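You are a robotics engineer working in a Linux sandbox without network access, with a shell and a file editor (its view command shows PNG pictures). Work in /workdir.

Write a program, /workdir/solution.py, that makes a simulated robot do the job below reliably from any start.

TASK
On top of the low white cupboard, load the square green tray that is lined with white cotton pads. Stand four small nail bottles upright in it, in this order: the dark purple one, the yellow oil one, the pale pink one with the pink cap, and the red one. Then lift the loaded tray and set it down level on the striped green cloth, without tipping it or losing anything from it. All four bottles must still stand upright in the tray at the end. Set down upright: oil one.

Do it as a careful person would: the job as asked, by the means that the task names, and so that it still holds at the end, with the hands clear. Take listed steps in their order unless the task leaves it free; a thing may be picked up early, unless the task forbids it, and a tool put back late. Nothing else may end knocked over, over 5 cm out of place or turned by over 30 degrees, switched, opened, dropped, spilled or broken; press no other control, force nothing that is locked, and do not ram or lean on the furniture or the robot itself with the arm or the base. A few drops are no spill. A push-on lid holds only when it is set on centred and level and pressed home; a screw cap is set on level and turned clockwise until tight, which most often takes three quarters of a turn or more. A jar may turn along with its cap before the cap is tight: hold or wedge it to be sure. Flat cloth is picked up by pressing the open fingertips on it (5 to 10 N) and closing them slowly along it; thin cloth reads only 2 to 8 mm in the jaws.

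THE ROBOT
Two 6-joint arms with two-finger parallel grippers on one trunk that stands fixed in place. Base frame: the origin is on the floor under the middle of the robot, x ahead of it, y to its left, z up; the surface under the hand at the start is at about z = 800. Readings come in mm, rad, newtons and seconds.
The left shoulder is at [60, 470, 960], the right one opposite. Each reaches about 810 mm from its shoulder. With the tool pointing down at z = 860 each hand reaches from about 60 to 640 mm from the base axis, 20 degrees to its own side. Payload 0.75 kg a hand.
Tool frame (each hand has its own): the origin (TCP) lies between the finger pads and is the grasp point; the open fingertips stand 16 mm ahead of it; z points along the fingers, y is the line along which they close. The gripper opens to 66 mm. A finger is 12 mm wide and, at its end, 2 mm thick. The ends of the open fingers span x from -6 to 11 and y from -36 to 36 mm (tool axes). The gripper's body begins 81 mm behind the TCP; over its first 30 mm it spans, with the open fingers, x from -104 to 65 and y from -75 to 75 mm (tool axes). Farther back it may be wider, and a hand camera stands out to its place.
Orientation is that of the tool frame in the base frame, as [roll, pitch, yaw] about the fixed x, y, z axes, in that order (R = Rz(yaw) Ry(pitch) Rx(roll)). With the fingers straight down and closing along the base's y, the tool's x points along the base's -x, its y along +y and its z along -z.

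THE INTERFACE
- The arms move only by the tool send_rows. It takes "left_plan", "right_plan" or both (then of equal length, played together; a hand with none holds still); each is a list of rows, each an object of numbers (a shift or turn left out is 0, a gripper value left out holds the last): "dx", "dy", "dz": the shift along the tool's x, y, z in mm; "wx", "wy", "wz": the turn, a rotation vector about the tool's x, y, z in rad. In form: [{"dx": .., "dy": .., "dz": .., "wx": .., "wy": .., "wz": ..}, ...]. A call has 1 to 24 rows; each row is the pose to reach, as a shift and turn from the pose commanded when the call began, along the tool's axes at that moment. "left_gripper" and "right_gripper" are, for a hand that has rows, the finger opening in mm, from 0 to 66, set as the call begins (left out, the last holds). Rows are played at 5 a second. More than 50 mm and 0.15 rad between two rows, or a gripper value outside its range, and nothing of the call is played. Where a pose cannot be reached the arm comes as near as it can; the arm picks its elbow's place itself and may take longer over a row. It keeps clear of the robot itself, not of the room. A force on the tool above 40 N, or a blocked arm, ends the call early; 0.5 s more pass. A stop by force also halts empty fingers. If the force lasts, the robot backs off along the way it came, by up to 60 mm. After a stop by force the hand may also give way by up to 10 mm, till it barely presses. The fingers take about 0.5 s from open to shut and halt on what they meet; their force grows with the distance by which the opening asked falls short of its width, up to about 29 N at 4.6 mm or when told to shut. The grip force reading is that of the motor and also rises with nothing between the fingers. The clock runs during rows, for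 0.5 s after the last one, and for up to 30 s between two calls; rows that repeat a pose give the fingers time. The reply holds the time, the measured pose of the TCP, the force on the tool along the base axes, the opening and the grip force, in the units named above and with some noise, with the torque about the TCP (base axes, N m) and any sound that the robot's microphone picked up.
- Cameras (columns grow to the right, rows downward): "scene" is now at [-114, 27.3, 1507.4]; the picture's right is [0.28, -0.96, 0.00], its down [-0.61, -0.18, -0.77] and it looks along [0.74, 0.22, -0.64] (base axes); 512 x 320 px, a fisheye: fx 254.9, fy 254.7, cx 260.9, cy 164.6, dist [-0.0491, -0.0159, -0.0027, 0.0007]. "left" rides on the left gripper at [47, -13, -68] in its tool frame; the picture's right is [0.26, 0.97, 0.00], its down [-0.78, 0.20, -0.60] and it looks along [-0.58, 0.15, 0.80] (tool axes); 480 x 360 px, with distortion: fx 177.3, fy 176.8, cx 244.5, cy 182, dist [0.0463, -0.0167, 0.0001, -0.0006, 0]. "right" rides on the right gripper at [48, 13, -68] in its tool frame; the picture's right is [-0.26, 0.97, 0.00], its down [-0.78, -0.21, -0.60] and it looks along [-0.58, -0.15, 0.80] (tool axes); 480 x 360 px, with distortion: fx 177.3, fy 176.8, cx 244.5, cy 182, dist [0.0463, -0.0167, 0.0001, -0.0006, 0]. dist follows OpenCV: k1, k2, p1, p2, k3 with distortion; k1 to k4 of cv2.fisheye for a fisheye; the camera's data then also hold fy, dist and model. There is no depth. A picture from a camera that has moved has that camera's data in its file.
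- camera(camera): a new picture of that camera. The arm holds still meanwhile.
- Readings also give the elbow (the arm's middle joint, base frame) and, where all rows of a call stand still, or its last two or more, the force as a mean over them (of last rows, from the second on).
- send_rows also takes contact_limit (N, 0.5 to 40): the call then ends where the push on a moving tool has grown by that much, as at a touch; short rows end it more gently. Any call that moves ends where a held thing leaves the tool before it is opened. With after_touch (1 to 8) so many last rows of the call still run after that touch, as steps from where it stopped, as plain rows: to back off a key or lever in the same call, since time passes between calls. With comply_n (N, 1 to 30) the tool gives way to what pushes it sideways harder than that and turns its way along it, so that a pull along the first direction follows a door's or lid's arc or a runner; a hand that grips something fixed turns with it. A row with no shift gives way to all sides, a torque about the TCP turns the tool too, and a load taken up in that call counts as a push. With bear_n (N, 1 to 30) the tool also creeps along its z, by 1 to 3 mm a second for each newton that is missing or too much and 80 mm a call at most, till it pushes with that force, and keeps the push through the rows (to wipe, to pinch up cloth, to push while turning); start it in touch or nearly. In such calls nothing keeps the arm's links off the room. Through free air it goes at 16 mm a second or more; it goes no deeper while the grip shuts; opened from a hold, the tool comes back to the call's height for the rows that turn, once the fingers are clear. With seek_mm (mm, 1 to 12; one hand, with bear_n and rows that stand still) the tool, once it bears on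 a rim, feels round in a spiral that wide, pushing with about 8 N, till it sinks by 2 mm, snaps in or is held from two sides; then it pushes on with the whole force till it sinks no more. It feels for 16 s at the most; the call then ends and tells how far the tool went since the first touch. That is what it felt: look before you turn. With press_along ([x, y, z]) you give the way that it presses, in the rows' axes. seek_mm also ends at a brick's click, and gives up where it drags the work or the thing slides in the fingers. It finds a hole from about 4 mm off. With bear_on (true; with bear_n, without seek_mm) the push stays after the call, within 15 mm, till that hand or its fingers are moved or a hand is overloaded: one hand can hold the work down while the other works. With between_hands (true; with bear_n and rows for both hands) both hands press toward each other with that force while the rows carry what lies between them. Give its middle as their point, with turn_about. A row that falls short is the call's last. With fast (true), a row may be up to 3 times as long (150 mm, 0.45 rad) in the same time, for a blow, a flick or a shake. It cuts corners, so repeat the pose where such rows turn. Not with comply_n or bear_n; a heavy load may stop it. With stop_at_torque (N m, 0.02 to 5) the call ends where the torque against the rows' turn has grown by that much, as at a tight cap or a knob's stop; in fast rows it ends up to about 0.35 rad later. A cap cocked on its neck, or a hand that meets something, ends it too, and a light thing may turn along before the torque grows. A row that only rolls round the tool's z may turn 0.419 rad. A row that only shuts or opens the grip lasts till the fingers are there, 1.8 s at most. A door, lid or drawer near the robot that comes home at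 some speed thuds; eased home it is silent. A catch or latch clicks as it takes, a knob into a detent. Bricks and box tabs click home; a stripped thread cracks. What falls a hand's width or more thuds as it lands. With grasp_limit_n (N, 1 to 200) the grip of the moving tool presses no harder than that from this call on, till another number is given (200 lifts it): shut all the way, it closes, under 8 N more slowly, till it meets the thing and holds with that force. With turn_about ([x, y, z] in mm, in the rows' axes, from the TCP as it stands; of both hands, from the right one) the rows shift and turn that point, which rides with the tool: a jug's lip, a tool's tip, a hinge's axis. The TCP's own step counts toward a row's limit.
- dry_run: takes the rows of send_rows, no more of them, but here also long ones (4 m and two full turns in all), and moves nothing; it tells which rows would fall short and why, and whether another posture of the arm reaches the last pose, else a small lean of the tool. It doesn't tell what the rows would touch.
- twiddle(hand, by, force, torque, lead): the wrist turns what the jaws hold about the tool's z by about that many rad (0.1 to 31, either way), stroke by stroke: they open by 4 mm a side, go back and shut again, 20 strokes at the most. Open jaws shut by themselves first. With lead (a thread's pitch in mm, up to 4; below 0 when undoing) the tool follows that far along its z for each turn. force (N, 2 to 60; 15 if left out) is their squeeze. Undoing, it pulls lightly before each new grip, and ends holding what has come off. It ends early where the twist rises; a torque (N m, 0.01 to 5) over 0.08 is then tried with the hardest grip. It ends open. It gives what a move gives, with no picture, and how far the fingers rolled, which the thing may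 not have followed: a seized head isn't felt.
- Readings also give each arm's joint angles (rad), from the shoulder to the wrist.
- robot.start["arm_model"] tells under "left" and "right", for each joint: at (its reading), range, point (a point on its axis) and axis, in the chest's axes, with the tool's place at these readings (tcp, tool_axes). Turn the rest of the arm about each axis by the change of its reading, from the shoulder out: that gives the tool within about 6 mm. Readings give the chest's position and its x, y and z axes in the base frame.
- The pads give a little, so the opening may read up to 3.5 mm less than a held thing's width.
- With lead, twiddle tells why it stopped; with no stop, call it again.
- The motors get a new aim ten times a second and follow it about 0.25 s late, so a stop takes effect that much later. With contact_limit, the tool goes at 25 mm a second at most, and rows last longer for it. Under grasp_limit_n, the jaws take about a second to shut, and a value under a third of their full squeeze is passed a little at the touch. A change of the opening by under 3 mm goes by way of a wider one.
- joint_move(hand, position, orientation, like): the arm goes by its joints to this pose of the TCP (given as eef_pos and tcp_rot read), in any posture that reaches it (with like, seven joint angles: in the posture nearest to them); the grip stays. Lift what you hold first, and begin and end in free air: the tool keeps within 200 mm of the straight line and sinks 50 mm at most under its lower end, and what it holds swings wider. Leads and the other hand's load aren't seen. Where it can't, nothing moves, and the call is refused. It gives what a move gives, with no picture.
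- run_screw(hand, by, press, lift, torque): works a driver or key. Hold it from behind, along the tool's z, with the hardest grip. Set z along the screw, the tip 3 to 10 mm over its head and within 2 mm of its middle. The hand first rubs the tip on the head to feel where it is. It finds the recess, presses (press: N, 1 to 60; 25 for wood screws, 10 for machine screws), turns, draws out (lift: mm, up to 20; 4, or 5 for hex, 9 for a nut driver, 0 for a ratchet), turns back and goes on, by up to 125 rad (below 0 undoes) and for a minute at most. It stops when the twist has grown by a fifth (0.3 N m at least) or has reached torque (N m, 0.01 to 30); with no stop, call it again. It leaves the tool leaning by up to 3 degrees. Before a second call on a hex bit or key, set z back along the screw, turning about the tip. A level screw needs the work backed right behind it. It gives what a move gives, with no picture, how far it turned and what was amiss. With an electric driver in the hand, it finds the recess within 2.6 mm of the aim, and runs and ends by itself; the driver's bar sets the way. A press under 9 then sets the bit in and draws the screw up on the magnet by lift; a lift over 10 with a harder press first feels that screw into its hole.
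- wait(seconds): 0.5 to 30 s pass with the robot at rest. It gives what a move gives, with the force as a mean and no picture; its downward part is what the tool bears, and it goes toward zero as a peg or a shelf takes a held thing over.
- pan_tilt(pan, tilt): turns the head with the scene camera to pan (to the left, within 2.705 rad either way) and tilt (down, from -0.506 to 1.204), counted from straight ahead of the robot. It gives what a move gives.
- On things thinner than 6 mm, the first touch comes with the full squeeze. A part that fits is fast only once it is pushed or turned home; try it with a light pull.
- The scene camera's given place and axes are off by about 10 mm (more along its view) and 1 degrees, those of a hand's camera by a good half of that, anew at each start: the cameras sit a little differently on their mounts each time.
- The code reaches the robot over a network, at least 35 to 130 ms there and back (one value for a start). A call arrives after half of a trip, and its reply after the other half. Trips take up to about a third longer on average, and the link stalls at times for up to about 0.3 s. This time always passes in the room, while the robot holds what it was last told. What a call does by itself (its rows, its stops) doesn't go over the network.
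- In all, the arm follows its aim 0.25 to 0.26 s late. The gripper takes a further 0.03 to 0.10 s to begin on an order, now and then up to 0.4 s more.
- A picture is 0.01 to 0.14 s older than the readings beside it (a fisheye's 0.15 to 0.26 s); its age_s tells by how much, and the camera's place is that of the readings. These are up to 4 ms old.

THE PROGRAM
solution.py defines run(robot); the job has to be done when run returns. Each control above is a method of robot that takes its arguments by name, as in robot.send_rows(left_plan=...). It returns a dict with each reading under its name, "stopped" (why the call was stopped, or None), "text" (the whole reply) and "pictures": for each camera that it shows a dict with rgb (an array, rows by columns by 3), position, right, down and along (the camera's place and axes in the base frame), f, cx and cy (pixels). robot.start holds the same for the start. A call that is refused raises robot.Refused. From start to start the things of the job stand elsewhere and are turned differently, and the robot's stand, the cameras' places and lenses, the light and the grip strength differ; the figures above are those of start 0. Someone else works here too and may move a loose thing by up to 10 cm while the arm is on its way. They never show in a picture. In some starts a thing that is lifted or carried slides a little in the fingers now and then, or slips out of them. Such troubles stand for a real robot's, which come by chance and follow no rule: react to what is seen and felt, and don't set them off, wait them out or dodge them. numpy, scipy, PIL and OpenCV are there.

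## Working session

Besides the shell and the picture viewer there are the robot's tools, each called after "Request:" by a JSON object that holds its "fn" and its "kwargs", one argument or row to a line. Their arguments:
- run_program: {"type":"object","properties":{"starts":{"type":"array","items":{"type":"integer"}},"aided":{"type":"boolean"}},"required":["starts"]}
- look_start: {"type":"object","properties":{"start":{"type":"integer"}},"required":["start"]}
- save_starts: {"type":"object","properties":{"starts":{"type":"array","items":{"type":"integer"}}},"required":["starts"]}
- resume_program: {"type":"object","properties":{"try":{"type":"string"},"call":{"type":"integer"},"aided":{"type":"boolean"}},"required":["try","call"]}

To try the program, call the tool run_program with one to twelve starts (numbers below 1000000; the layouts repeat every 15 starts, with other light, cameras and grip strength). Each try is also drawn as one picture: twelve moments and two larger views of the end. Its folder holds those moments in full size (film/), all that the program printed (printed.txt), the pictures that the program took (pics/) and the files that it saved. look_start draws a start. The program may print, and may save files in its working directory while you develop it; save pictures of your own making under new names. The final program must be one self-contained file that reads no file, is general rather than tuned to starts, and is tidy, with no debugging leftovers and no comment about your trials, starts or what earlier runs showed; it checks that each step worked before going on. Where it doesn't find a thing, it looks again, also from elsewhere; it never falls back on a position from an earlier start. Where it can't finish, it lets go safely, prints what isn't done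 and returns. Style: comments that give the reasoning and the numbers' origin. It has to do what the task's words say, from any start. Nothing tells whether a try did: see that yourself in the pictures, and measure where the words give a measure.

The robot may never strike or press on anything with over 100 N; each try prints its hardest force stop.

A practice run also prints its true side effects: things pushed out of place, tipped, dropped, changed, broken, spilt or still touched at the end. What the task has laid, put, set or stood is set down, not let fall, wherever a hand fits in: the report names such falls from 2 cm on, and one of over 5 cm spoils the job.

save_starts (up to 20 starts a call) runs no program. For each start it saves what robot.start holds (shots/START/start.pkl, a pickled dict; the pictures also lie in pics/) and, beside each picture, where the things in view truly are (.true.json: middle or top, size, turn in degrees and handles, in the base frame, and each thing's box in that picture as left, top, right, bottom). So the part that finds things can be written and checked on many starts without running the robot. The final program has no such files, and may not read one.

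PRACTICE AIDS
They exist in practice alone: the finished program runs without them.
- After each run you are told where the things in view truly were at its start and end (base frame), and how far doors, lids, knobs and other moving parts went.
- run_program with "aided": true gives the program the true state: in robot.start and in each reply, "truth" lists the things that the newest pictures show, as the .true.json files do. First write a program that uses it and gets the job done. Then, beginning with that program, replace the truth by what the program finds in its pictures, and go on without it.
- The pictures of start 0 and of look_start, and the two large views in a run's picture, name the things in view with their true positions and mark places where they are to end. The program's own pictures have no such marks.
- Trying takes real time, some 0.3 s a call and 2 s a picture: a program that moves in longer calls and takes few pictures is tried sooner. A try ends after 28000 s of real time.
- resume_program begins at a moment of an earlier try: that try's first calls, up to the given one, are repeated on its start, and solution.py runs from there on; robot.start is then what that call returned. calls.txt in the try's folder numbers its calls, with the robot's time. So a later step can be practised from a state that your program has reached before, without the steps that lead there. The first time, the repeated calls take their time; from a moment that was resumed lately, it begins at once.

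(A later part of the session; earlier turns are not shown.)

```bash
cd /workdir/dev; cat p3_view.py
```

```text
from p2_arm import *
#--
TRAY_HALF, TRAY_HIGH = 65.0, 12.0
FINGER = np.array([[15.6, 16.2, -15.0], [10.4, 0.0, 16.0], [0.0, 0.0, 16.0], [-14.5, 3.9, -25.0]])
FINGER_HULL = np.array([[x, y, z] for z, xs, ys in [(16, (0, 10.4), (0, 2)), (-15, (-12, 16.5), (3, 17.5)), (-27, (-18, 18), (4, 22)),
                                                    (-42, (-26, 27), (5, 27)), (-55, (-25, 27), (6, 30)), (-70, (-21, 21), (7, 29))]
                        for x in xs for y in ys], float).reshape(-1, 4, 3)
SIDES = np.array([[1.0, 0, 0], [0, 1.0, 0], [-1.0, 0, 0], [0, -1.0, 0]])


def sample(image, uv):
    if image.ndim == 3:
        return np.stack([sample(image[..., k], uv) for k in range(3)], -1)
    return map_coordinates(image, [uv[..., 1], uv[..., 0]], order=1, mode='nearest')


def fingers(points, width):
    """Points of one finger, placed on both at this opening."""
    one = points + [0, width / 2, 0]
    return one, one * [1, -1, 1]


class View:
    def __init__(self, picture, hand=None):
        self.picture, self.hand = picture, hand
        rgb = picture['rgb'].astype(np.float32)
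        self.size = np.array(rgb.shape[1::-1])
        soft = cv2.GaussianBlur(rgb, (0, 0), 2)[::3, ::3].reshape(-1, 3)
        light = soft.mean(1)
        bright = light >= np.percentile(light, 65)
        tint = soft[bright] / (light[bright, None] + 1e-3)
        white = np.median(tint, 0)
        for _ in range(3):
            near = np.linalg.norm(tint - white, axis=1) < 0.05
            white = np.median(tint[near], 0) if near.sum() > 20 else white
        self.rgb = (rgb / (white * np.median(light[bright]) + 1e-3)).astype(np.float32)
        self.light = cv2.GaussianBlur(self.rgb.mean(2), (0, 0), 0.7)
        r, g, b = np.moveaxis(cv2.GaussianBlur(self.rgb, (0, 0), 0.6), -1, 0)
        self.black = np.clip(1 - np.maximum(r, 2 * g - r) / 0.7, 0, 1)
        self.pink = np.clip(np.minimum(r - g, 0.28 + 2 * (b - g)) / (r + g + 0.2), 0, 0.2) / 0.16 * np.clip(4 * g / (r + 0.01) - 1, 0, 1)
        self.given = (np.array(picture['position'], float),
                      Rotation.from_matrix(np.c_[picture['right'], picture['down'], picture['along']]).as_matrix())
        if hand:
            self.width = hand.width
            R = self.given[1] @ hand.mount_R.T
            q = hand.chain.solve(self.given[0] - R @ hand.mount_p, R, hand.q)
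            self.q = hand.q.copy() if q is None else q
        self.update()

    def update(self):
        """Takes the camera's place, and the part of the picture that the fingers leave free, from the calibration."""
        self.free = np.ones(self.light.shape, np.uint8)
        if not self.hand:
            self.place, self.axes = self.given
            return
        self.place, self.axes = self.hand.camera(self.q)
        p, R = self.hand.camera_on_tool()
        for finger in fingers(FINGER_HULL, self.width):
            uv = np.clip(self.lens((finger - p) @ R), -3000, 3000).astype(np.int32)
            for k in range(len(uv) - 1):
                cv2.fillConvexPoly(self.free, cv2.convexHull(uv[k:k + 2].reshape(-1, 2)), 0)
        self.free = cv2.erode(self.free, np.ones((5, 5), np.uint8))

    def lens(self, points):
        """Pixels of points given in the camera's axes."""
        c, d = self.picture, self.picture['dist']
        xy = points[..., :2] / np.maximum(points[..., 2:], 1.0)
        x, y = xy[..., 0], xy[..., 1]
        r2 = x * x + y * y
        if c['model'] == 'fisheye':
            r = np.sqrt(r2) + 1e-9
            t2 = np.arctan(r) ** 2
            k = np.sqrt(t2) * (1 + t2 * (d[0] + t2 * (d[1] + t2 * (d[2] + t2 * d[3])))) / r
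            u, v = x * k, y * k
        else:
            r2 = np.minimum(r2, 3.2)        # the picture's corners; beyond them the polynomial folds back
            k = 1 + r2 * (d[0] + r2 * (d[1] + r2 * d[4]))
            u = x * k + 2 * d[2] * x * y + d[3] * (r2 + 2 * x * x)
            v = y * k + 2 * d[3] * x * y + d[2] * (r2 + 2 * y * y)
        return np.stack([c['f'] * u + c['cx'], c['fy'] * v + c['cy']], -1)

    def pixels(self, points):
        return self.lens((points - self.place) @ self.axes)

    def shows(self, uv):
        inside = ((uv > 2) & (uv < self.size - 3)).all(-1)
        i = np.clip(np.round(uv), 0, self.size - 1).astype(int)
        return inside & (self.free[i[..., 1], i[..., 0]] > 0)

    def behind(self, points, bottles):
        """Which points the bottles hide."""
        sight = points[:, None] + np.arange(3, 150, 5.0)[:, None] * unit(self.place - points)[:, None]
        return np.any([b.distance(sight).min(1) < 3 for b in bottles] + [np.zeros(len(points), bool)], 0)

    def teal(self, ground):
        return cv2.GaussianBlur(self.rgb[..., 1] - ground * self.rgb[..., 0], (0, 0), 0.6)

    def edges(self, image, uv, normal, span, rate):
        """Seeks, within span pixels along each normal, the best place where image falls.
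        rate(before, fall, after) scores the places. Gives the pixels found and their scores."""
        s = np.arange(-span - 3, span + 3.01, 0.25)
        along = normal[:, ::-1] * [1, -1]
        line = uv[:, None] + s[:, None] * normal[:, None]
        profile = np.mean([sample(image, line + k * along[:, None]) for k in (-1, 0, 1)], 0)
        fall = -4 * gaussian_filter1d(profile, 2, axis=1, order=1)
        peak = (np.abs(s) <= span) & (fall >= np.roll(fall, 1, 1)) & (fall >= np.roll(fall, -1, 1))
        score = np.where(peak, rate(np.roll(profile, 10, 1), fall, np.roll(profile, -10, 1)), -1)
        row, i = np.arange(len(uv)), np.clip(score.argmax(1), 1, len(s) - 2)
        a, b, c = fall[row, i - 1], fall[row, i], fall[row, i + 1]
        at = s[i] + 0.25 * np.clip((a - c) / (2 * (a - 2 * b + c) - 1e-9), -1, 1)
        return uv + at[:, None] * normal, score[row, i]


def normals(uv, ahead):
    """Unit vectors across the picture's lines from uv to ahead."""
    t = unit(ahead - uv)
    return np.stack([t[..., 1], -t[..., 0]], -1)


class Hand(Arm):
    def __init__(self, robot, side):
        super().__init__(robot, side)
        picture = robot.start['pictures'][side]
        self.mount_p = self.read_R.T @ (picture['position'] - self.read_p)
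        self.mount_R = self.read_R.T @ Rotation.from_matrix(
            np.c_[picture['right'], picture['down'], picture['along']]).as_matrix()
        self.mount = np.zeros(6)
        self.mount_seen = None

    def camera_on_tool(self, mount=None):
        mount = self.mount if mount is None else mount
        return self.mount_p + mount[:3], turn(mount[3:]) @ self.mount_R

    def camera(self, q, offset=None, mount=None):
        p, R = self.chain.pose(q + (self.offset if offset is None else offset))
        cp, cR = self.camera_on_tool(mount)
        return p + R @ cp, R @ cR

    def look(self):
        return View(self.robot.camera(camera=self.side)['pictures'][self.side], self)


MOUNT_SPREAD = np.array([7.0, 7.0, 7.0, 0.01, 0.01, 0.01])


def finger_outline(width):
    points, tangents = [], []
    for sign, corners in zip((1, -1), fingers(FINGER, width)):
        for k, part in enumerate((np.linspace(0.1, 0.9, 14), np.linspace(0.3, 0.7, 5), np.linspace(0.1, 0.9, 14))):
            points.append(corners[k] + part[:, None] * (corners[k + 1] - corners[k]))
            tangents.append(np.tile(sign * unit(corners[k + 1] - corners[k]), (len(part), 1)))
    return np.vstack(points), np.vstack(tangents)


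def fit_mount(hand, views):
    """Finds where the camera truly sits from the outline of the black fingertips. True if it did."""
    def seen(view, points, mount):
        p, R = hand.camera_on_tool(mount)
        return view.lens((points - p) @ R)

    def outward(view, points, tangents, mount):
        uv = seen(view, points, mount)
        return uv, -normals(uv, seen(view, points + 0.1 * tangents, mount))

    shifts = np.stack(np.meshgrid(*[np.arange(-21, 22, 2.0)] * 3), -1).reshape(-1, 1, 3)
    score = 0
    for view in views:
        points, tangents = (a[::2] for a in finger_outline(view.width))
        _, normal = outward(view, points, tangents, np.zeros(6))
        uv = seen(view, points - shifts, np.zeros(6))
        image = np.minimum(cv2.GaussianBlur(view.light, (0, 0), 2), 0.6)
        score = score + (sample(image, uv + 3 * normal) - sample(image, uv - 3 * normal)).sum(1)
    mount = np.r_[shifts[score.argmax(), 0], 0, 0, 0]
    for span in (8, 4, 2):
        found = []
        for view in views:
            points, tangents = finger_outline(view.width)
            uv, normal = outward(view, points, tangents, mount)
            uv, score = view.edges(-view.light, uv, normal, span, lambda a, fall, b: fall * (a > -0.4))
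            ok = score > 0.05
            found.append((view, points[ok], uv[ok], normal[ok]))

        def misses(x):
            return np.concatenate([((seen(v, p, x) - uv) * n).sum(1) for v, p, uv, n in found] + [0.5 * x / MOUNT_SPREAD])
        fit = least_squares(misses, mount, loss='soft_l1', f_scale=0.4, x_scale=MOUNT_SPREAD)
        mount = fit.x
    if (np.abs(fit.fun[:-6]) < 0.8).sum() < 0.6 * len(views) * len(finger_outline(0)[0]):
        return False
    hand.mount = mount
    # The edges' errors are alike along an edge: count them as one pixel each, though they scatter by a tenth.
    hand.mount_seen = mount, np.linalg.cholesky(fit.jac.T @ fit.jac).T
    return True


def tray_outline(eye):
    """Points on the tray's outline (tray frame), and their walls: a wall's foot where its outer face shows, else its top."""
    s = np.linspace(-60, 60, 40)[:, None]
    points = [TRAY_HALF * n + s * np.cross(UP, n) + UP * (0 if eye @ n > TRAY_HALF else TRAY_HIGH) for n in SIDES]
    return np.vstack(points), np.repeat(np.arange(4), len(s))


class TrayFit:
    """The tray's pose (middle of its underside, axes), fitted to its outline in the views.
    spread: how far it may be shifted, and turned about pivot; ground: green over red of what lies round it."""

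    def __init__(self, views, p, R, spans=(8, 4, 2.5), spread=(20, 20, 2, 0.01, 0.01, 0.1), pivot=None, ground=1.0, bottles=()):
        self.p, self.R, self.good, self.sure = p, R, False, False
        pivot, x = p if pivot is None else pivot, np.zeros(6)

        def pose(x):
            return pivot + x[:3] + turn(x[3:]) @ (p - pivot), turn(x[3:]) @ R

        def misses(x):
            p, R = pose(x)
            return np.concatenate([((v.pixels(p + points @ R.T) - uv) * n).sum(1) for v, points, uv, n in self.edges])
        for span in spans:
            self.edges, walls, expected = [], [], 0
            for view in views:
                points, wall = tray_outline(self.R.T @ (view.place - self.p))
                world = self.p + points @ self.R.T
                uv = view.pixels(world)
                normal = normals(uv, view.pixels(world + np.cross(UP, SIDES[wall]) @ self.R.T))
                normal *= np.sign(((view.pixels(world + SIDES[wall] @ self.R.T) - uv) * normal).sum(1))[:, None]
                # The robot is black: where the picture is, it hides the tray.
                shown = view.shows(uv) & ~view.behind(world, bottles) & (sample(view.light, uv + 3 * normal) > 0.2)
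                uv, score = view.edges(view.teal(ground), uv, normal, span, lambda a, fall, b: fall - 0.3 * np.abs(b))
                ok = shown & (score > 0.012) & view.shows(uv) & (sample(view.light, uv + 3 * normal) > 0.2)
                self.edges.append((view, points[ok], uv[ok], normal[ok]))
                walls, expected = np.r_[walls, wall[ok]], expected + shown.sum()
            if len(walls) < 12:
                return
            x = robust_fit(misses, x, np.array(spread, float), span / 6)
            self.p, self.R = pose(x)
        close = np.abs(misses(x)) < 1.0
        parts = np.split(close, np.cumsum([len(e[1]) for e in self.edges]))
        self.edges = [(e[0], *(a[ok] for a in e[1:])) for e, ok in zip(self.edges, parts)]
        self.counts, self.expected = np.bincount(walls[close].astype(int), minlength=4), expected
        self.good = min(self.counts[::2].sum(), self.counts[1::2].sum()) >= 10 and close.sum() >= 0.5 * expected
        self.sure = self.good and np.sort(self.counts)[1] >= 8 and close.sum() >= 0.6 * expected


MAP_X, MAP_Y = np.arange(150, 760, 3.0), np.arange(-600, 400, 3.0)


def from_above(views, z, value):
    """Maps value(rgb) on the level z. Gives the map and where any view shows it."""
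    grid = np.stack(np.meshgrid(MAP_X, MAP_Y, [z], indexing='ij'), -1)[:, :, 0]
    total, weight = 0, 0
    for view in views:
        uv = view.pixels(grid).astype(np.float32)
        rgb = cv2.remap(cv2.GaussianBlur(view.rgb, (0, 0), 0.8), uv[..., 0], uv[..., 1], cv2.INTER_LINEAR)
        away = np.linalg.norm(grid - view.place, axis=-1)
        w = view.shows(uv) * (view.place[2] - z) / away ** 3 * (away < 6 * (view.place[2] - z))
        total, weight = total + w * value(rgb), weight + w
    return (total / (weight + 1e-12)).astype(np.float32), (weight > 0).astype(np.float32)


def tealness(rgb):
    """How much greener than red; nothing where blue is lacking too, as in leaf green."""
    r, g, b = np.moveaxis(rgb, -1, 0)
    return np.clip(np.minimum(g - r, 1.5 * (b - r)) / (g + r + 0.15), 0, 0.2)


def match(image, seen, pattern, half, least_seen):
    """The best place and turn of a square pattern(u, v) -> (value, weight) by correlation over the seen part."""
    s = np.arange(-int(half * 1.42 / 3), int(half * 1.42 / 3) + 1) * 3.0
    x, y = np.meshgrid(s, s, indexing='ij')
    best = (-1, None, None)
    for a in np.radians(np.arange(0, 90, 5)):
        value, weight = (np.float32(t) for t in pattern(np.abs(x * np.cos(a) + y * np.sin(a)), np.abs(y * np.cos(a) - x * np.sin(a))))
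        weight /= weight.sum()

        def mean(picture, kernel):
            return cv2.filter2D(picture * seen, -1, kernel * weight, borderType=cv2.BORDER_CONSTANT)
        n = np.maximum(mean(1, 1), 1e-3)
        mi, mv = mean(image, 1) / n, mean(1, value) / n
        spread = (np.maximum(mean(image * image, 1) / n - mi * mi, 0) + 1e-4) * (np.maximum(mean(1, value * value) / n - mv * mv, 0) + 1e-3)
        score = (mean(image, value) / n - mi * mv) / np.sqrt(spread) * n ** 0.3 * (n > least_seen)
        i, j = np.unravel_index(score.argmax(), score.shape)
        if score[i, j] > best[0]:
            best = (score[i, j], np.array([MAP_X[i], MAP_Y[j], 0]), a)
    return best


def tray_pattern(u, v):
    """A green frame and cross round four white pads, on a ground that isn't green."""
    far, near = np.maximum(u, v), np.minimum(u, v)
    return (far < 67) & ((far > 55) | (near < 5)), (far < 78) & ~((near > 4) & (near < 11) & (far < 55))


def seek_tray(views, table):
    score, p, a = match(*from_above(views, table + 6, tealness), tray_pattern, 78, 0.3)
    return (p + table * UP, yawed(a), score) if score > 0.35 else None


OFFSET_SPREAD = np.radians([1.5, 1.0, 1.0, 3.0, 1.2, 1.5])


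def calibrate(hands, fits, table):
    """Finds the joints' offsets and the cameras' mounts under which the tray lies still and level in all the fits.
    Gives the tray's pose, and for each fit its edges' mean miss in pixels."""
    start = [np.r_[h.offset, h.mount] for h in hands] + [fits[-1].p[:2], [table, bearing(fits[-1].R[:, 0])]]
    scale = np.r_[np.tile(np.r_[OFFSET_SPREAD, MOUNT_SPREAD], len(hands)), 5, 5, 5, 0.02]

    def misses(x):
        out = []
        for fit in fits:
            view, points, uv, normal = fit.edges[0]
            k = 12 * hands.index(view.hand)
            place, axes = view.hand.camera(view.q, x[k:k + 6], x[k + 6:k + 12])
            R = yawed(x[-1] + np.round((bearing(fit.R[:, 0]) - x[-1]) / (np.pi / 2)) * np.pi / 2)
            seen = view.lens((points[::3] @ R.T + x[-4:-1] - place) @ axes)
            out.append(((seen - uv[::3]) * normal[::3]).sum(1))
        for k, hand in enumerate(hands):
            out += [x[12 * k:12 * k + 6] / OFFSET_SPREAD, hand.mount_seen[1] @ (x[12 * k + 6:12 * k + 12] - hand.mount_seen[0])]
        return np.concatenate(out + [[(x[-2] - table) / 4]])
    fit = least_squares(misses, np.concatenate(start), x_scale=scale, loss='soft_l1', f_scale=2.0, max_nfev=20)
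    for k, hand in enumerate(hands):
        hand.offset, hand.mount = fit.x[12 * k:12 * k + 6], fit.x[12 * k + 6:12 * k + 12]
    ends = np.cumsum([len(f.edges[0][1][::3]) for f in fits])
    return (fit.x[-4:-1], yawed(fit.x[-1])), [np.abs(part).mean() for part in np.split(fit.fun, ends)[:-1]]
```

```bash
cd /workdir/dev; cat p4_find.py p5_plan.py
```

```text
from p3_view import *
#--
BODY_RADIUS, BODY_HIGH, CAP_RADIUS, CAP_TOP = 15.0, 33.0, 9.5, 75.0
CAP_PROFILE = [35.5, 47.0, 73.3, CAP_TOP], [9.3, 9.35, 7.7, 6.8]
LIQUID_HUE = {'purple': 0.65, 'oil': -1.3, 'red': 0.0}
FALLEN_TILT = 0.65
STANDING, FALLEN = (15, 15, 1.5, 0.01, 0.01, 0.01), (15, 15, 6, 0.12, 0.12, 0.2)


class Bottle:
    def __init__(self, kind, foot, axis=UP):
        self.kind, self.foot, self.axis = kind, np.asarray(foot, float), unit(axis)
        self.support = 0.0      # how many edges in the pictures bear it out

    def at(self, height):
        return self.foot + np.multiply.outer(height, self.axis)

    def tilt(self):
        return float(np.arccos(np.clip(self.axis[2], -1, 1)))

    def varied(self, shift, w):
        """Shifted, and turned about the middle of the cap."""
        axis = turn(w) @ self.axis
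        return Bottle(self.kind, self.at(55.0) + shift - 55 * axis, axis)

    def placed(self, p, R):
        """The bottle, given in the frame p, R, in the base frame."""
        return Bottle(self.kind, p + R @ self.foot, R @ self.axis)

    def seen_from(self, p, R):
        return Bottle(self.kind, (self.foot - p) @ R, self.axis @ R)

    def points(self):
        rings = [r * heading(a) + h * UP for a in np.arange(12) * np.pi / 6
                 for r, h in ((BODY_RADIUS, 0), (BODY_RADIUS, BODY_HIGH), (CAP_RADIUS, 55), (CAP_RADIUS, CAP_TOP))]
        return self.foot + rings @ levelling(UP, self.axis).T

    def distance(self, points, parts=((BODY_RADIUS, BODY_HIGH), (CAP_RADIUS, CAP_TOP))):
        """From each point to the bottle, taken as two cylinders; below 0 inside."""
        d = points - self.foot
        h = d @ self.axis
        r = np.sqrt(np.maximum((d * d).sum(-1) - h * h, 0))
        gaps = [(r - radius, np.maximum(h - high, -h)) for radius, high in parts]
        return np.min([np.hypot(np.maximum(a, 0), np.maximum(b, 0)) + np.minimum(np.maximum(a, b), 0) for a, b in gaps], 0)

    def hides(self, points, eye):
        """Which points of its cap the body hides."""
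        sight = points[:, None] + np.arange(2, 40, 3.0)[:, None] * unit(eye - points)[:, None]
        return self.distance(sight, [(BODY_RADIUS, BODY_HIGH)]).min(1) < 0

    def outline(self, eye):
        """Points on the cap's outline as seen from eye, and the outward direction at each."""
        side = unit(np.cross(self.axis, eye - self.foot))
        near, high = np.cross(side, self.axis), (eye - self.foot) @ self.axis
        h = np.linspace(38, 71, 9)
        r = np.interp(h, *CAP_PROFILE)[:, None]
        points, outward = [self.at(h) + r * side, self.at(h) - r * side], [np.tile(side, (9, 1)), np.tile(-side, (9, 1))]
        a = np.linspace(-0.8, 0.8, 5)[:, None]
        for end, sign in ((0, -1), (-1, 1)):
            h, r = CAP_PROFILE[0][end], CAP_PROFILE[1][end]
            ring = np.sin(a) * side + np.cos(a) * near * (-sign if high > h else sign)
            points.append(self.at(h) + r * ring)
            sight = unit(points[-1] - eye)
            out = np.cross(np.cross(self.axis, ring), sight)
            outward.append(unit(out * np.sign(out @ self.axis)[:, None] * sign))
        return np.vstack(points), np.vstack(outward)

    def hue(self, views):
        """The liquid's colour as an angle (red less green, blue less green), and its strength."""
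        total, n = np.zeros(3), 0
        for view in views:
            side = unit(np.cross(self.axis, view.place - self.foot))
            near = np.cross(side, self.axis)
            if self.tilt() < FALLEN_TILT:       # from above, the liquid shows through the shoulder, over the label
                points = self.at(np.array([21.0, 24.0, 27.0]))[:, None] + [11 * (np.cos(a) * near + np.sin(a) * side) for a in np.linspace(-1.1, 1.1, 5)]
            else:
                points = self.at(np.arange(4.0, 25, 4))[:, None] + np.outer([-9, -3, 3, 9], side)
            uv = view.pixels(points).reshape(-1, 2)
            uv = uv[view.shows(uv)]
            total, n = total + sample(view.rgb, uv).sum(0), n + len(uv)
        r, g, b = total / max(n, 1)
        return np.arctan2(b - g, r - g), np.hypot(b - g, r - g) / (r + g + b + 0.1)


def cap_image(view, kind):
    return view.pink if kind == 'pink' else view.black


def cap_shape(view, kind):
    """For the outline: the pink cap's lit top counts as much as its side, and so does the side that the fingers shade black."""
    return np.maximum(np.minimum(1.4 * view.pink, 1), view.black) if kind == 'pink' else view.black


def fit_cap(views, guess, spread=STANDING, axes=np.eye(3), reach=(6.0, 3.0, 1.5), others=()):
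    """Fits the cap's outline. spread: how far it may be shifted along, and turned about, the axes;
    reach: how far (mm) each round seeks its edges. Gives the bottle and the views that agree with it."""
    x, spread, bottle = np.zeros(6), np.array(spread, float), guess
    for mm in reach:
        found = []
        for view in views:
            points, outward = bottle.outline(view.place)
            uv = view.pixels(points)
            step = view.pixels(points + outward) - uv
            scale = np.median(np.linalg.norm(step, axis=1))
            shown = view.shows(uv) & ~bottle.hides(points, view.place) & ~view.behind(points, others)
            if shown.sum() < 10:
                continue
            image = cap_shape(view, guess.kind)
            blends = sample(image, uv + 3 * unit(step)) > 0.62        # against a deep shadow no edge can be asked for
            uv, score = view.edges(image, uv, unit(step), max(mm * scale, 1.5), lambda a, fall, b: fall * (a > 0.4) * (a - b > 0.15))
            shown &= (score > 0.04) | ~blends
            found.append((view, shown & (score > 0.04), uv, unit(step), shown, scale))
        if sum(f[1].sum() for f in found) < 8:
            return guess, []

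        def misses(x):
            b = guess.varied(axes @ x[:3], axes @ x[3:])
            return [((v.pixels(b.outline(v.place)[0]) - uv) * n).sum(1)[ok] for v, ok, uv, n, *_ in found]
        x = robust_fit(lambda x: np.concatenate(misses(x)), x, spread, mm / 2)
        bottle = guess.varied(axes @ x[:3], axes @ x[3:])
    agree = []
    for (view, ok, _, _, shown, scale), miss in zip(found, misses(x)):
        close = np.zeros(len(ok), bool)
        close[ok] = np.abs(miss) < max(1.3, 0.75 * scale)
        parts = np.add.reduceat([close, shown], [0, 9, 18, 23], axis=1, dtype=int)
        if close.sum() >= max(0.6 * shown.sum(), 8) and (parts[0, :2] >= np.minimum(parts[1, :2] // 2, 3)).all() and parts[0, 2:].max() >= 3:
            agree.append(view)
            bottle.support += np.exp(-miss ** 2).sum()
    return bottle, agree


def cap_scores(views, kind, feet, axis):
    """For each of feet: how much the views show a cap there, and none beside or over it."""
    total, count = 0, 0
    for view in views:
        middle = feet + 55 * axis
        sight = unit(view.place - middle)
        side = unit(np.cross(axis, sight))
        up = np.cross(sight, side)
        # Half the cap's length as seen: its ends are discs, which add to it when seen from above.
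        half = 19.8 * (up @ axis)[..., None] * up + 8 * np.abs(sight @ axis)[..., None] * up
        image = cap_image(view, kind)

        def at(offset):
            uv = view.pixels(middle + offset).astype(np.float32)
            return cv2.remap(image, uv[..., 0], uv[..., 1], cv2.INTER_LINEAR), view.shows(uv)
        inside, shown = zip(*[at(o) for o in (half - 4 * up, 4 * up - half, 5 * side, -5 * side)])
        outside = [value * seen for value, seen in (at(o) for o in (half + 4 * up, -4 * up - half, 14 * side, -14 * side))]
        shown = np.all(shown, 0) * 250 / np.maximum(np.linalg.norm(middle - view.place, axis=-1), 250)
        total = total + shown * np.clip((np.min(inside, 0) + np.mean(inside, 0)) / 2 - np.mean(outside, 0), 0, 1)
        count = count + shown
    return (total / (count + 0.5)).astype(np.float32)


def right_colour(bottle, views):
    hue, strength = bottle.hue(views)
    if bottle.kind == 'pink':
        return strength < 0.1
    return strength > 0.04 and min(LIQUID_HUE, key=lambda k: abs(wrap(hue - LIQUID_HUE[k]))) == bottle.kind \
        and abs(wrap(hue - LIQUID_HUE[bottle.kind])) < 0.7


def attitudes(kinds, step):
    return [(height, np.cos(up) * heading(a) + np.sin(up) * UP) for height, up in kinds for a in np.radians(np.arange(0, 360, step))]


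UPRIGHT = [(0.0, UP)]
FLAT = attitudes([(BODY_RADIUS, 0.0)], 15)
PROPPED = attitudes([(16, 0.14), (15, 0.36), (27, -0.26)], 15) + attitudes([(7, 1.15)], 30)


def guess_bottles(views, kind, table, near=None, radius=40, ways=UPRIGHT, others=()):
    """Places of a bottle with the right colour, the likeliest first: anywhere, or with its cap within radius of near."""
    xs, ys = (MAP_X, MAP_Y) if near is None else (c + np.arange(-radius, radius + 1, 3.0) for c in near[:2])
    grid = np.stack(np.meshgrid(xs, ys, [table], indexing='ij'), -1)[:, :, 0]
    guesses = []
    for height, axis in ways:
        feet = grid + height * UP - 55 * axis * [1, 1, 0]
        score = cap_scores(views, kind, feet, axis)
        peaks = (score == cv2.dilate(score, np.ones((7, 7), np.uint8))) & (score > 0.12)
        guesses += [(s, Bottle(kind, foot, axis)) for s, foot in zip(score[peaks], feet[peaks])]
    for _, guess in sorted(guesses, key=lambda g: -g[0])[:60 * len(ways)]:
        if all(b.distance(guess.at(np.array([16.0, 55.0]))).min() > 0 for b in others) and right_colour(guess, views):
            yield guess


def seek_bottle(views, kind, table, near=None, radius=40, ways=UPRIGHT, others=()):
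    """Of the guesses that two views agree on (or the only one), the best borne out; else None."""
    found = []
    for guess in islice(guess_bottles(views, kind, table, near, radius, ways, others), 6 if ways is UPRIGHT else 24):
        bottle, agree = fit_cap(views, guess, STANDING if guess.tilt() == 0 else FALLEN, others=others)
        if len(agree) >= min(2, len(views)) and right_colour(bottle, agree):
            # The pink cap looks much the same from either end; the body's faint pink tells which way it lies.
            hue, strength = bottle.hue(agree)
            found.append((bottle.support * (1 + 15 * min(strength, 0.025) * np.cos(hue - 0.8) * (kind == 'pink')), bottle))
    return max(found, key=lambda f: f[0])[1] if found else None


CLOTH_HALF = 100.0


def cloth_pattern(u, v):
    far = np.maximum(u, v)
    return far < CLOTH_HALF, (far > CLOTH_HALF - 45) & (far < CLOTH_HALF + 15)


def seek_cloth(views, table, tray):
    image, seen = from_above(views, table + 3, lambda rgb: np.minimum(tealness(rgb), 0.05) * 4)
    grid = np.stack(np.meshgrid(MAP_X, MAP_Y, [0], indexing='ij'), -1)[:, :, 0]
    seen *= np.abs((grid - tray[0]) @ tray[1])[..., :2].max(-1) > TRAY_HALF + 6
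    score, p, a = match(image, seen, cloth_pattern, CLOTH_HALF + 15, 0.4)
    return (p + table * UP, yawed(a), score) if score > 0.5 else None
from p4_find import *
#--
PAD = np.array([5.0, 0.0, 11.0])        # the middle of the fingertips' pads, tool frame
FINGER_END = np.array([5.2, 0.0, 16.0])
SLACK = 24.0
GRIP_HEIGHT = 60.0
CARRY = 22.0
OPEN_PICK, OPEN_PLACE, OPEN_WALL = 46.0, 32.0, 13.0
ROOM = 12.0
LEG = 40.0


def hand_points(width):
    """Points on the right hand's fingers, rail and camera (tool frame)."""
    finger = [a + t * (b - a) for a, b in zip(FINGER_HULL, FINGER_HULL[1:]) for t in (0, 1 / 3, 2 / 3)]
    finger = np.array([c[k] + t * (c[k + 2] - c[k]) for c in finger for k in (0, 1) for t in np.linspace(0, 1, 4)])
    rail = [[x, y, z] for x in (-21, 0, 21) for y in np.linspace(-75, 75, 13) for z in (-72, -95)]
    camera = [[x, y, z] for x, z in ((41, -73), (54, -64), (60, -72), (65, -81)) for y in (3, 15, 27)]
    bracket = [[x, y, z] for x, z in ((-55, -105), (-80, -105), (-104, -105), (-104, -135)) for y in (-25, 0, 25)]
    return np.vstack([*fingers(finger, width), rail, camera, bracket])


HAND = {w: hand_points(w) for w in (OPEN_PICK, OPEN_PLACE, OPEN_WALL)}


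def grip_height(held):
    return (PAD - held.foot) @ held.axis


def gripped(bottle):
    """The bottle (tool frame) as the shut fingers hold it: in their middle plane."""
    height, axis = grip_height(bottle), unit(bottle.axis * [1, 0, 1])
    return Bottle(bottle.kind, bottle.at(height) * [1, 0, 1] - height * axis, axis)


def room(points, others):
    """The least distance from points to the other bottles."""
    return min([b.distance(points).min() for b in others] + [100.0])


def merit(free):
    """More than ROOM is worth nothing more; the last few millimetres are worth much."""
    return min(free, ROOM) - 3 * max(5 - free, 0)


def plan_pick(chain, bottle, others):
    """The best way to take a standing bottle by its cap. Gives (merit, p, R) or None."""
    cap, best = bottle.at(GRIP_HEIGHT), None
    for swing in np.radians([0, 12, -12, 24, -24, 36, -36, 50, -50]):
        for lean in np.radians(np.arange(18, 71, 2)):
            R = pointing(bearing(cap - chain.shoulder) + swing, lean)
            p = cap - R @ PAD
            if chain.slack(p + CARRY * UP, R) >= SLACK:
                value = merit(room(p + HAND[OPEN_PICK] @ R.T, others)) - 3 * abs(swing) - 12 * lean
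                if best is None or value > best[0]:
                    best = value, p, R
                break
    return best


def plan_place(chain, held, R, spot, others):
    """The best way to stand a bottle (held: tool frame) on spot, turning only about the vertical. Gives (merit, p, R) or None."""
    R, best = levelling(R @ held.axis, UP) @ R, None
    radial = bearing(spot - chain.shoulder) - bearing(np.cross(R[:, 1], UP))
    for swing in np.radians([0, 15, -15, 30, -30, 45, -45, 60, -60]):
        turned = yawed(radial + swing) @ R
        p = spot - turned @ held.foot
        if chain.slack(p + CARRY * UP, turned) >= SLACK:
            value = merit(room(p + HAND[OPEN_PLACE] @ turned.T, others)) - 4 * abs(swing)
            if best is None or value > best[0]:
                best = value, p, turned
    return best


def plan_spots(chain, waiting, spots, loaded):
    """Of all ways to share out the free spots, takes the one with the most room. Gives the first bottle's spot."""
    def total(order):
        value, placed = 0, list(loaded)
        for k, (bottle, spot) in enumerate(zip(waiting, order)):
            others = placed + waiting[k + 1:]
            pick = plan_pick(chain, bottle, others)
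            if pick:
                held = bottle.seen_from(*pick[1:])
                place = plan_place(chain, held, pick[2], spot, others)
                way = np.linspace(bottle.foot, spot, 20) + CARRY * UP
                value += pick[0] + (place[0] if place else -100) + 0.3 * min(room(way, others), 35)
            placed.append(Bottle(bottle.kind, spot))
        return value
    return max(permutations(spots, min(len(waiting), len(spots))), key=total)[0]


def plan_carry(chain, held, start, goal, others):
    """A low way for the held bottle round the others, straight or by one corner. Gives its poses, at most LEG apart, or None."""
    (p0, R0), (p1, R1) = start, goal
    a, b, w = p0 + R0 @ held.foot, p1 + R1 @ held.foot, turn_of(R1 @ R0.T)
    points = np.vstack([HAND[OPEN_PLACE], held.points()])
    need = min(ROOM, room(p0 + points @ R0.T, others) - 1, room(p1 + points @ R1.T, others) - 1)

    def poses(corner, step):
        first, second = np.linalg.norm(corner - a), np.linalg.norm(corner - b)
        for begin, length in ((0, first), (first, second)):
            for s in np.linspace(begin, begin + length, int(length / step) + 2)[1:]:
                R = turn(w * s / (first + second + 1e-6)) @ R0
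                yield np.array([np.interp(s, [0, first, first + second], k) for k in zip(a, corner, b)]) - R @ held.foot, R
    steps = np.arange(-192, 193, 16.0)
    corners = [(a + b) / 2 + [x, y, 0] for x in steps for y in steps]
    corners = [c for c in corners if min(a[0], b[0]) - 45 < c[0] < max(a[0], b[0]) + 45]
    for c in sorted(corners, key=lambda c: np.linalg.norm(c - a) + np.linalg.norm(c - b) + 0.01 * np.linalg.norm(2 * c - a - b)):
        if all(chain.slack(p, R) >= SLACK - 8 and room(p + points @ R.T, others) >= need for p, R in poses(c, 8)):
            return list(poses(c, LEG)) if np.linalg.norm(c - a) + np.linalg.norm(c - b) > LEG else [goal]
    return None


WALL = TRAY_HALF - 1.5
RAISE_LEAN = np.radians(38)


def rim_distance(points, tray):
    """The least distance from points to the tray's walls."""
    local = (points - tray[0]) @ tray[1]
    return np.maximum(np.abs(np.abs(local[:, :2]).max(1) - WALL) - 1.5, local[:, 2] - TRAY_HIGH).min()


def plan_raise(hand, bottle, others, tray):
    """How to stand a lying bottle up where it is: the hand takes the cap leaning towards the foot, and turns over the foot's edge.
    Gives the hand's poses, the grasp first, or None."""
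    axis = unit(bottle.axis * [1, 1, 0])
    R = pointing(bearing(axis), -RAISE_LEAN)
    p = bottle.at(GRIP_HEIGHT) - R @ PAD
    edge, w = bottle.foot - BODY_RADIUS * UP, turn_of(levelling(bottle.axis, UP))
    poses = [(p, R)] + [(edge + 12 * UP + turn(t * w) @ (p - edge), turn(t * w) @ R) for t in np.r_[0, eased(90, 6)]]
    points = np.vstack([HAND[OPEN_PICK], bottle.seen_from(p, R).points()])
    for p, R in poses[::3] + poses[-1:] + [(poses[0][0] + 80 * UP, poses[0][1])]:
        if hand.chain.slack(p, R) < SLACK or min(room(p + points @ R.T, others), rim_distance(p + points @ R.T, tray)) < 8 \
                or hand.posture(p, R) is None:
            return None
    return poses if np.abs((edge - tray[0]) @ tray[1])[:2].max() > TRAY_HALF + 45 else None


def plan_fetch(hand, bottle, beds, others, tray, floor, back):
    """The best way to take a fallen bottle and lay it as one of beds. Unknown things stand beyond x = back.
    Gives (opening, grasp, laying pose) or None."""
    level, options = unit(bottle.axis * [1, 1, 0]), []
    for sign, skew, pitch, roll in product((1, -1), (0, 0.4, -0.4), np.radians(np.arange(-48, 49, 12)), np.radians(np.arange(-45, 46, 9))):
        R = yawed(skew) @ turn(roll * level) @ pointing(bearing(sign * level), pitch)
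        for height, width in ((GRIP_HEIGHT, OPEN_PLACE), (68.0, OPEN_PLACE), (17.0, OPEN_PICK)):
            p = bottle.at(height) - R @ PAD
            if hand.chain.slack(p + 60 * UP, R) < SLACK:
                continue
            points = p + HAND[width] @ R.T
            p[2] += max(floor + 3 - points[:, 2].min(), 0)
            rise = np.linalg.norm(bottle.at(height) - R @ PAD - p)
            points = np.vstack([p + (HAND[width] - [0, 0, k]) @ R.T for k in (0, 25)])
            free = min(room(points, others), 3 * rim_distance(points, tray), np.maximum(back - points[:, 0], points[:, 2] - floor - 140).min())
            if rise < 5 and free > 1:
                options.append((merit(free) - 15 * abs(skew) - 5 * abs(roll) - 2 * abs(pitch) - rise - 0.1 * abs(height - GRIP_HEIGHT), width, p, R))
    for _, width, p, R in sorted(options, key=lambda o: -o[0]):
        start = hand.posture(p, R)
        if start is None or hand.posture(p + 90 * UP, R) is None:
            continue
        held, ends = gripped(bottle.seen_from(p, R)), []
        axis = R @ held.axis
        for bed in beds:
            turned = yawed(bearing(bed.axis) - bearing(axis)) @ levelling(axis, unit(axis * [1, 1, 0])) @ R
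            there = bed.foot - turned @ held.foot
            end = hand.posture(there, turned)
            if end is not None and hand.chain.slack(there + 90 * UP, turned) > SLACK and room(there + HAND[width] @ turned.T, others) > ROOM:
                ends.append((np.abs(end - start).sum(), there, turned))
        if ends:
            return width, (p, R), min(ends, key=lambda e: e[0])[1:]
    return None


MOST_TURN = np.radians(25)
SAG = np.radians(1.0)


def tray_spots(tray, wall):
    """Four places in the tray; the two by the wall that will be gripped leave room for the inner finger."""
    out, along = SIDES[wall], np.cross(UP, SIDES[wall])
    return [tray[0] + tray[1] @ (v * out + s * u * along + 2 * UP) for v, u in ((-36, 32), (15, 39)) for s in (1, -1)]


def plan_tray(hand, tray, cloth, bottles, walls=range(4)):
    """The best grip on a wall from which the hand reaches the cloth too. Gives (wall, p, R, the tray's turn) or None."""
    by = np.clip(wrap(bearing(cloth[1][:, 0]) - bearing(tray[1][:, 0]), np.pi / 2), -MOST_TURN, MOST_TURN)
    best = None
    for wall in walls:
        out = tray[1] @ SIDES[wall]
        along = np.cross(UP, out)
        others = bottles or [Bottle('', s) for s in tray_spots(tray, wall)]
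        for sign in (1, -1):
            R = turn(SAG * along) @ pointing(bearing(sign * along), 0)
            for shift in (0, 3, -3, 6, -6, 10, -10):
                p = tray[0] + WALL * out + shift * along + 2.0 * UP - R @ FINGER_END
                ends = [(p + 60 * UP, R), (cloth[0] + yawed(by) @ (p - tray[0]), yawed(by) @ R)]
                slack = min(hand.chain.slack(*e) for e in ends)
                roll = max(abs(wrap(bearing(-e[1][:, 0]) - bearing(e[0] - hand.chain.shoulder))) for e in ends)
                value = merit(room(p + HAND[OPEN_WALL] @ R.T, others)) - 0.25 * abs(shift) - roll + 0.05 * min(slack, 90)
                if slack >= SLACK / 2 and (best is None or value > best[0]) and all(hand.posture(*e) is not None for e in ends):
                    best = value, wall, p, R, by
    return best and best[1:]
```

```bash
cd /workdir/dev; sed -n 1,330p p6_job.py
```

```text
from p5_plan import *
#--
ORDER = ['purple', 'oil', 'pink', 'red']
TABLE = 800.0
PARK = np.array([290.0, 190.0, 1125.0])
LOOKOUTS = [(450, -40), (420, -260), (440, 90), (540, -120), (330, -100), (540, 40), (330, 60), (500, -330)]
ROUGH = dict(spans=(12, 6, 3, 2.5), spread=(20, 20, 15, 0.06, 0.06, 0.1))
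CLOTH_HIGH, CLOTH_GREEN = 5.0, 1.2
TRAY_LIFT, TRAY_LEG = 32.0, 90.0
TAPER, SHORT_HOLD = 0.125, 69.0
LEAST_SAG, MOST_SAG = np.radians(5.5), np.radians(10)


def facing(p, target, roll=0.0):
    d = target - p
    return pointing(bearing(d), np.arctan2(np.hypot(d[0], d[1]), -d[2])) @ yawed(roll)


def apart(a, b):
    return float(np.linalg.norm(np.subtract(a[:2], b[:2])))


def corners(tray):
    return [tray[0] + TRAY_HALF * tray[1] @ (n + np.cross(UP, n)) for n in SIDES]


class Job:
    def __init__(self, robot):
        self.hand, self.watcher = Hand(robot, 'right'), Hand(robot, 'left')
        self.table = TABLE
        self.tray = self.cloth = self.wall = None
        self.bottles = {}
        self.ready = self.parked = self.upset = False
        self.stood = 0              # so many bottles stand in the tray in their order
        self.held = self.held_width = self.home = None
        self.pinched = self.empty_squeeze = None
        self.benches = self.front = self.back = None
        self.carried = False

    # What is known

    def loaded(self, kind):
        bottle = self.bottles.get(kind)
        return bool(bottle) and bottle.tilt() < 0.15 and np.abs((bottle.foot - self.tray[0]) @ self.tray[1])[:2].max() < TRAY_HALF - 12

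    def others(self, kind):
        return [b for k, b in self.bottles.items() if k != kind]

    def off_cloth(self, p):
        """How far p is from the cloth's middle, along the farther of its two axes."""
        return np.abs((p - self.cloth[0]) @ self.cloth[1])[:2].max() if self.cloth else np.inf

    def ground(self, p):
        """The point under p on the cupboard, or on the cloth."""
        return np.r_[p[:2], self.table + CLOTH_HIGH * (self.off_cloth(p) < CLOTH_HALF)]

    def delivered(self):
        """All four corners of the tray lie on the cloth."""
        return max(map(self.off_cloth, corners(self.tray))) < CLOTH_HALF

    def take_tray(self, tray):
        """What stands in the tray moves with it."""
        for kind in list(filter(self.loaded, ORDER)):
            self.bottles[kind] = Bottle(kind, tray[0] + tray[1] @ self.tray[1].T @ (self.bottles[kind].foot - self.tray[0]))
        self.tray = tray

    # Looking

    def park(self):
        if not self.parked:
            self.watcher.move(PARK, facing(PARK, np.r_[LOOKOUTS[0], TABLE]))
            self.parked = True

    def watch(self, target):
        """A picture of target from the left hand, which comes as near as it can."""
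        target = np.r_[target[:2], self.table]
        way = unit((PARK - target) * [1, 1, 0])
        for back in range(260, 700, 20):
            p = target + min(back, (PARK - target) @ way) * way + (PARK[2] - self.table) * UP
            if self.watcher.chain.slack(p, facing(p, target)) > 2 * SLACK:
                break
        self.parked = False
        if apart(p, self.watcher.pose()[0]) > 15 or self.watcher.pose()[1][:, 2] @ unit(target - p) < 0.99:
            self.watcher.move(p, facing(p, target))
        return self.watcher.look()

    def clear_height(self, R):
        return self.table + CAP_TOP + 26 - (HAND[OPEN_PICK] @ R[2]).min()

    def go(self, p, R, grip):
        """Takes the empty hand there, over all the bottles."""
        self.park()
        self.hand.follow([(np.r_[p[:2], max(p[2], self.clear_height(R) - 4)], R) for p, R in self.hand.sweep(p, R, 30)], grip)

    def look_at(self, target, distance=260.0, lean=30, swing=0, roll=0):
        """A picture of target from the right hand, which leans further where it wouldn't reach."""
        hand, target = self.hand, np.r_[target[:2], self.table]
        for degrees in range(lean, 66, 3):
            R = pointing(bearing(target - hand.chain.shoulder) + np.radians(swing), np.radians(degrees)) @ yawed(np.radians(roll))
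            p = target - distance * R[:, 2]
            p[2] = max(p[2], self.clear_height(R))
            if hand.chain.slack(p, R) > 1.5 * SLACK and hand.posture(p, R) is not None:
                self.go(p, R, 66)
                break
        return hand.look()

    def fit_tray(self, views, p, R, bottles=()):
        return TrayFit(views, self.ground(p), R, bottles=bottles, ground=CLOTH_GREEN if self.off_cloth(p) < CLOTH_HALF else 1)

    def see_tray(self, views):
        """Takes the tray's place from these views. False if they don't show it."""
        fit = self.fit_tray(views, *self.tray, self.bottles.values())
        for some in [views] + [[v] for v in views if len(views) > 1]:
            found = not fit.sure and seek_tray(some, self.table)
            other = found and self.fit_tray(views, *found[:2])
            if other and other.sure:
                fit = other
        if fit.good:
            by = wrap(bearing(fit.R[:, 0]) - bearing(self.tray[1][:, 0]), np.pi / 2)
            self.take_tray((self.ground(fit.p), yawed(by) @ self.tray[1]))
        return fit.good

    def see_bottle(self, kind, views, tried):
        """Takes the bottle's place from two or more views. False if they don't show it."""
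        was, bottle = self.bottles.get(kind), None
        if len(views) < 2:
            return False
        if was:
            bottle, agree = fit_cap(views, was, (6, 6, 2, 0.05, 0.05, 0.1), others=self.others(kind))
        if not was or len(agree) < 2 or apart(bottle.foot, was.foot) > 8:
            bottle = seek_bottle(views, kind, self.table)
        if was and not bottle and len(views) > 2:
            bottle = self.seek_fallen(kind, views[-4:], tried)
        if bottle:
            self.bottles[kind] = bottle
        return bool(bottle)

    def seek_fallen(self, kind, views, tried):
        """Far views only hint at a lying bottle. Three near ones, as steep as the arm allows, tell how it lies."""
        others = self.others(kind)
        caps = (guess.at(55.0) for guess in guess_bottles(views, kind, self.table, self.bottles[kind].foot, 210, FLAT[::2], others))
        cap = next((c for c in caps if c[0] > self.front and all(apart(c, t) > 25 for t in tried)), None)
        if cap is None or len(tried) > 3:
            return None
        tried.append(cap)
        near = [self.look_at(cap, 130, lean, swing) for lean, swing in ((15, 45), (0, 0), (15, -45))]
        return seek_bottle(near, kind, self.table, cap, 24, UPRIGHT + FLAT + PROPPED, others)

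    def see_cloth(self, views):
        found = seek_cloth(views, self.table, self.tray)
        if found:
            self.cloth = found[:2]
        return bool(found)

    def find(self, name, see, views, was, distance):
        """Looks till see(views) has it: where it was, from three sides, and then all over the cupboard."""
        views = list(views)
        places = [(was, swing) for swing in (0, 30, -30) if was is not None] + [(t, 0) for t in LOOKOUTS]
        while not (views and see(views)):
            if not places:
                raise Mishap('the %s is not to be seen' % name)
            target, swing = places.pop(0)
            views.append(self.look_at(target, distance, 20, swing))

    def find_tray(self, views=()):
        was = self.tray[0]
        self.find('tray', lambda v: self.see_tray(v[-2:]), views, was, 170)
        if apart(self.tray[0], was) > 25:
            self.see_tray([self.look_at(self.tray[0], 170, 20)])

    def find_bottle(self, kind, views=()):
        was, tried = self.bottles.get(kind), []
        self.find(kind + ' bottle', lambda v: self.see_bottle(kind, v, tried), views, was and was.foot, 220)

    def find_cloth(self, views=()):
        was = self.cloth and self.cloth[0]
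        self.find('cloth', self.see_cloth, views, was, 300)
        if was is not None and apart(self.cloth[0], was) > 25:
            self.see_cloth([self.look_at(self.cloth[0], 300, 20)])

    def survey(self):
        """Finds everything anew."""
        self.park()
        views = [self.watcher.look()] + [self.look_at(self.tray[0], 200, 25, swing) for swing in (-25, 25)]
        self.find_tray(views)
        self.find_cloth()
        for kind in ORDER:
            self.find_bottle(kind, views)
        self.stood = min([self.stood] + [k for k, kind in enumerate(ORDER) if not self.loaded(kind)])

    # Getting ready

    def get_ready(self):
        hand, watcher = self.hand, self.watcher
        z, way = watcher.pose()[0][2], watcher.line(PARK, facing(PARK, np.r_[LOOKOUTS[0], TABLE]), 20)
        watcher.follow([(np.r_[p[:2], min(z + 2.5 * (p[2] - z), PARK[2])], R) for p, R in way])
        self.parked = True
        for arm in (hand, watcher):
            for attempt in range(4):
                views = []
                for width in (44, 66):
                    arm.hold(3, grip=width)
                    views.append(arm.look())
                if fit_mount(arm, views):
                    break
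                arm.move(arm.pose()[0], arm.pose()[1] @ yawed(0.4))
            else:
                raise Mishap('the %s camera does not show its fingers' % arm.side)
        views = [watcher.look()]
        for target in LOOKOUTS:
            views.append(self.look_at(target))
            found = seek_tray(views[-1:], TABLE) or seek_tray(views, TABLE)
            if found:
                break
        else:
            raise Mishap('the tray is not to be seen')
        views, fits, target = views[:1], [], found[0]
        for how in [(260, 30, 0, 0), (190, 25, -35, 0), (160, 0, 0, -50), (135, 0, 0, 50), (160, 25, 30, 0), (170, 42, 0, 0), (300, 10, -20, 0)]:
            views.append(self.look_at(target, *how))
        views += [self.look_at(t) for t in LOOKOUTS[2::-2]] + [self.look_at(LOOKOUTS[1])]
        self.parked = False
        for p, roll in [(PARK + [90, -110, 0], 0.6), (PARK + [10, -160, 0], -0.6), (PARK + [70, -60, 0], -0.3)]:
            watcher.move(p, facing(p, target, roll))
            views.append(watcher.look())
        self.park()
        for view in views:
            found = seek_tray([view], TABLE)
            fit = found and apart(found[0], target) < 70 and TrayFit([view], *found[:2], **ROUGH)
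            if fit and fit.good:
                fits.append(fit)
        while sum(f.edges[0][0].hand is hand for f in fits) >= 5:
            self.tray, misses = calibrate([hand, watcher], fits, TABLE)
            self.miss=max(misses);self.nf=len(fits)
            if max(misses) < 1.5:
                break
            fits.pop(int(np.argmax(misses)))
        else:
            raise Mishap('too few pictures agree on the tray')
        self.table = self.tray[0][2]
        for view in views:
            view.update()
        for kind in ORDER:
            self.find_bottle(kind, views)
        self.find_cloth(views)
        self.wall = self.wall_grip([])[0]
        self.benches = np.linspace(self.cloth[0], self.tray[0], 7)
        self.front = min(self.cloth[0][0] - CLOTH_HALF, self.tray[0][0] - TRAY_HALF) - 30
        self.back = max(b.foot[0] for b in self.bottles.values()) + 45
        self.ready = True

    # The bottles

    def hover(self, p, R):
        """Over and a little behind the grasp p, R, where the camera shows the whole bottle."""
        p = p + 45 * UP - 30 * unit(np.cross(R[:, 1], UP))
        return np.r_[p[:2], max(p[2], self.clear_height(R))], R

    def cap_grip(self, kind):
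        plan = plan_pick(self.hand.chain, self.bottles[kind], self.others(kind))
        if plan is None:
            raise Mishap('the %s bottle is out of reach' % kind)
        return plan[1:]

    def pick(self, kind):
        """Takes the bottle by its cap."""
        hand = self.hand
        for _ in range(4):
            was = self.bottles[kind]
            if was.tilt() > FALLEN_TILT:
                raise Mishap('the %s bottle lies' % kind)
            self.go(*self.hover(*self.cap_grip(kind)), OPEN_PICK)
            view = hand.look()
            bottle, agree = fit_cap([view], was)
            if agree and apart(bottle.foot, was.foot) < 8:
                break
            bottle = seek_bottle([view], kind, self.table, was.foot)
            if bottle:
                self.bottles[kind] = bottle
            else:
                self.find_bottle(kind, [view, self.watcher.look()])
        else:
            raise Mishap('the %s bottle does not stay where it is' % kind)
        self.bottles[kind] = bottle
        p, R = self.cap_grip(kind)
        hand.move(p, R, step=12)
        for _ in range(4):
            view = hand.look()
            seen, agree = fit_cap([view], bottle, (6, 6, 1.5, 0.01, 0.01, 0.01))
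            if not agree and cap_scores([view], kind, bottle.foot[None, None], UP).max() < 0.05:
                raise Mishap('the %s bottle is not between the fingers' % kind)
            self.bottles[kind] = bottle = seen if agree else bottle
            p = bottle.at(GRIP_HEIGHT) - R @ PAD
            if (np.abs((p - hand.pose()[0]) @ R) < [2.5, 1.0, 2.5]).all():
                break
            hand.move(p, R, step=6)
        self.grip(bottle)
        self.home = bottle.foot

    def grip(self, bottle):
        """Shuts the fingers on the bottle, which they bring into their middle plane."""
        self.hand.hold(4, grip=0)
        if not self.holding():
            raise Mishap('the fingers missed the %s bottle' % bottle.kind)
        self.held, self.held_width = gripped(bottle.seen_from(*self.hand.pose())), self.hand.width

    def holding(self):
        return 12 < self.hand.width < 2 * BODY_RADIUS + 1

    def in_hand(self):
        """Sees where the bottle now sits in the fingers: it can slide and turn in their middle plane only. Gives the view."""
        p, R = self.hand.pose()
        if not self.holding():
            raise Mishap('the %s bottle has slipped out' % self.held.kind)
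        view, was = self.hand.look(), self.held.placed(p, R)
        axes = np.c_[np.cross(R[:, 1], was.axis), R[:, 1], was.axis]
        fits = [fit_cap([view], was.varied(-slide * was.axis, np.zeros(3)), (1, 1, 4, 0.002, 0.04, 0.002), axes, (6.0, 3.0, 1.5))
                for slide in (0, 7, 14, 21)]
        bottle, agree = max(fits, key=lambda f: f[0].support)
        if not agree:
            # The cap tapers, so the fingers close further as the bottle slides down; 0.6 mm of that may be their pads settling.
            bottle = was.varied(-max(self.held_width - self.hand.width - 0.3, 0) / TAPER * was.axis, np.zeros(3))
        self.held, self.held_width = gripped(bottle.seen_from(p, R)), self.hand.width
        return view

    def too_low(self):
        """By how much the held bottle hangs under the height at which it clears the tray's walls."""
        return self.table + CARRY - self.held.placed(*self.hand.pose()).foot[2]

    def lift(self):
        self.hand.move(self.hand.pose()[0] + self.too_low() * UP, step=6, within=3)
```

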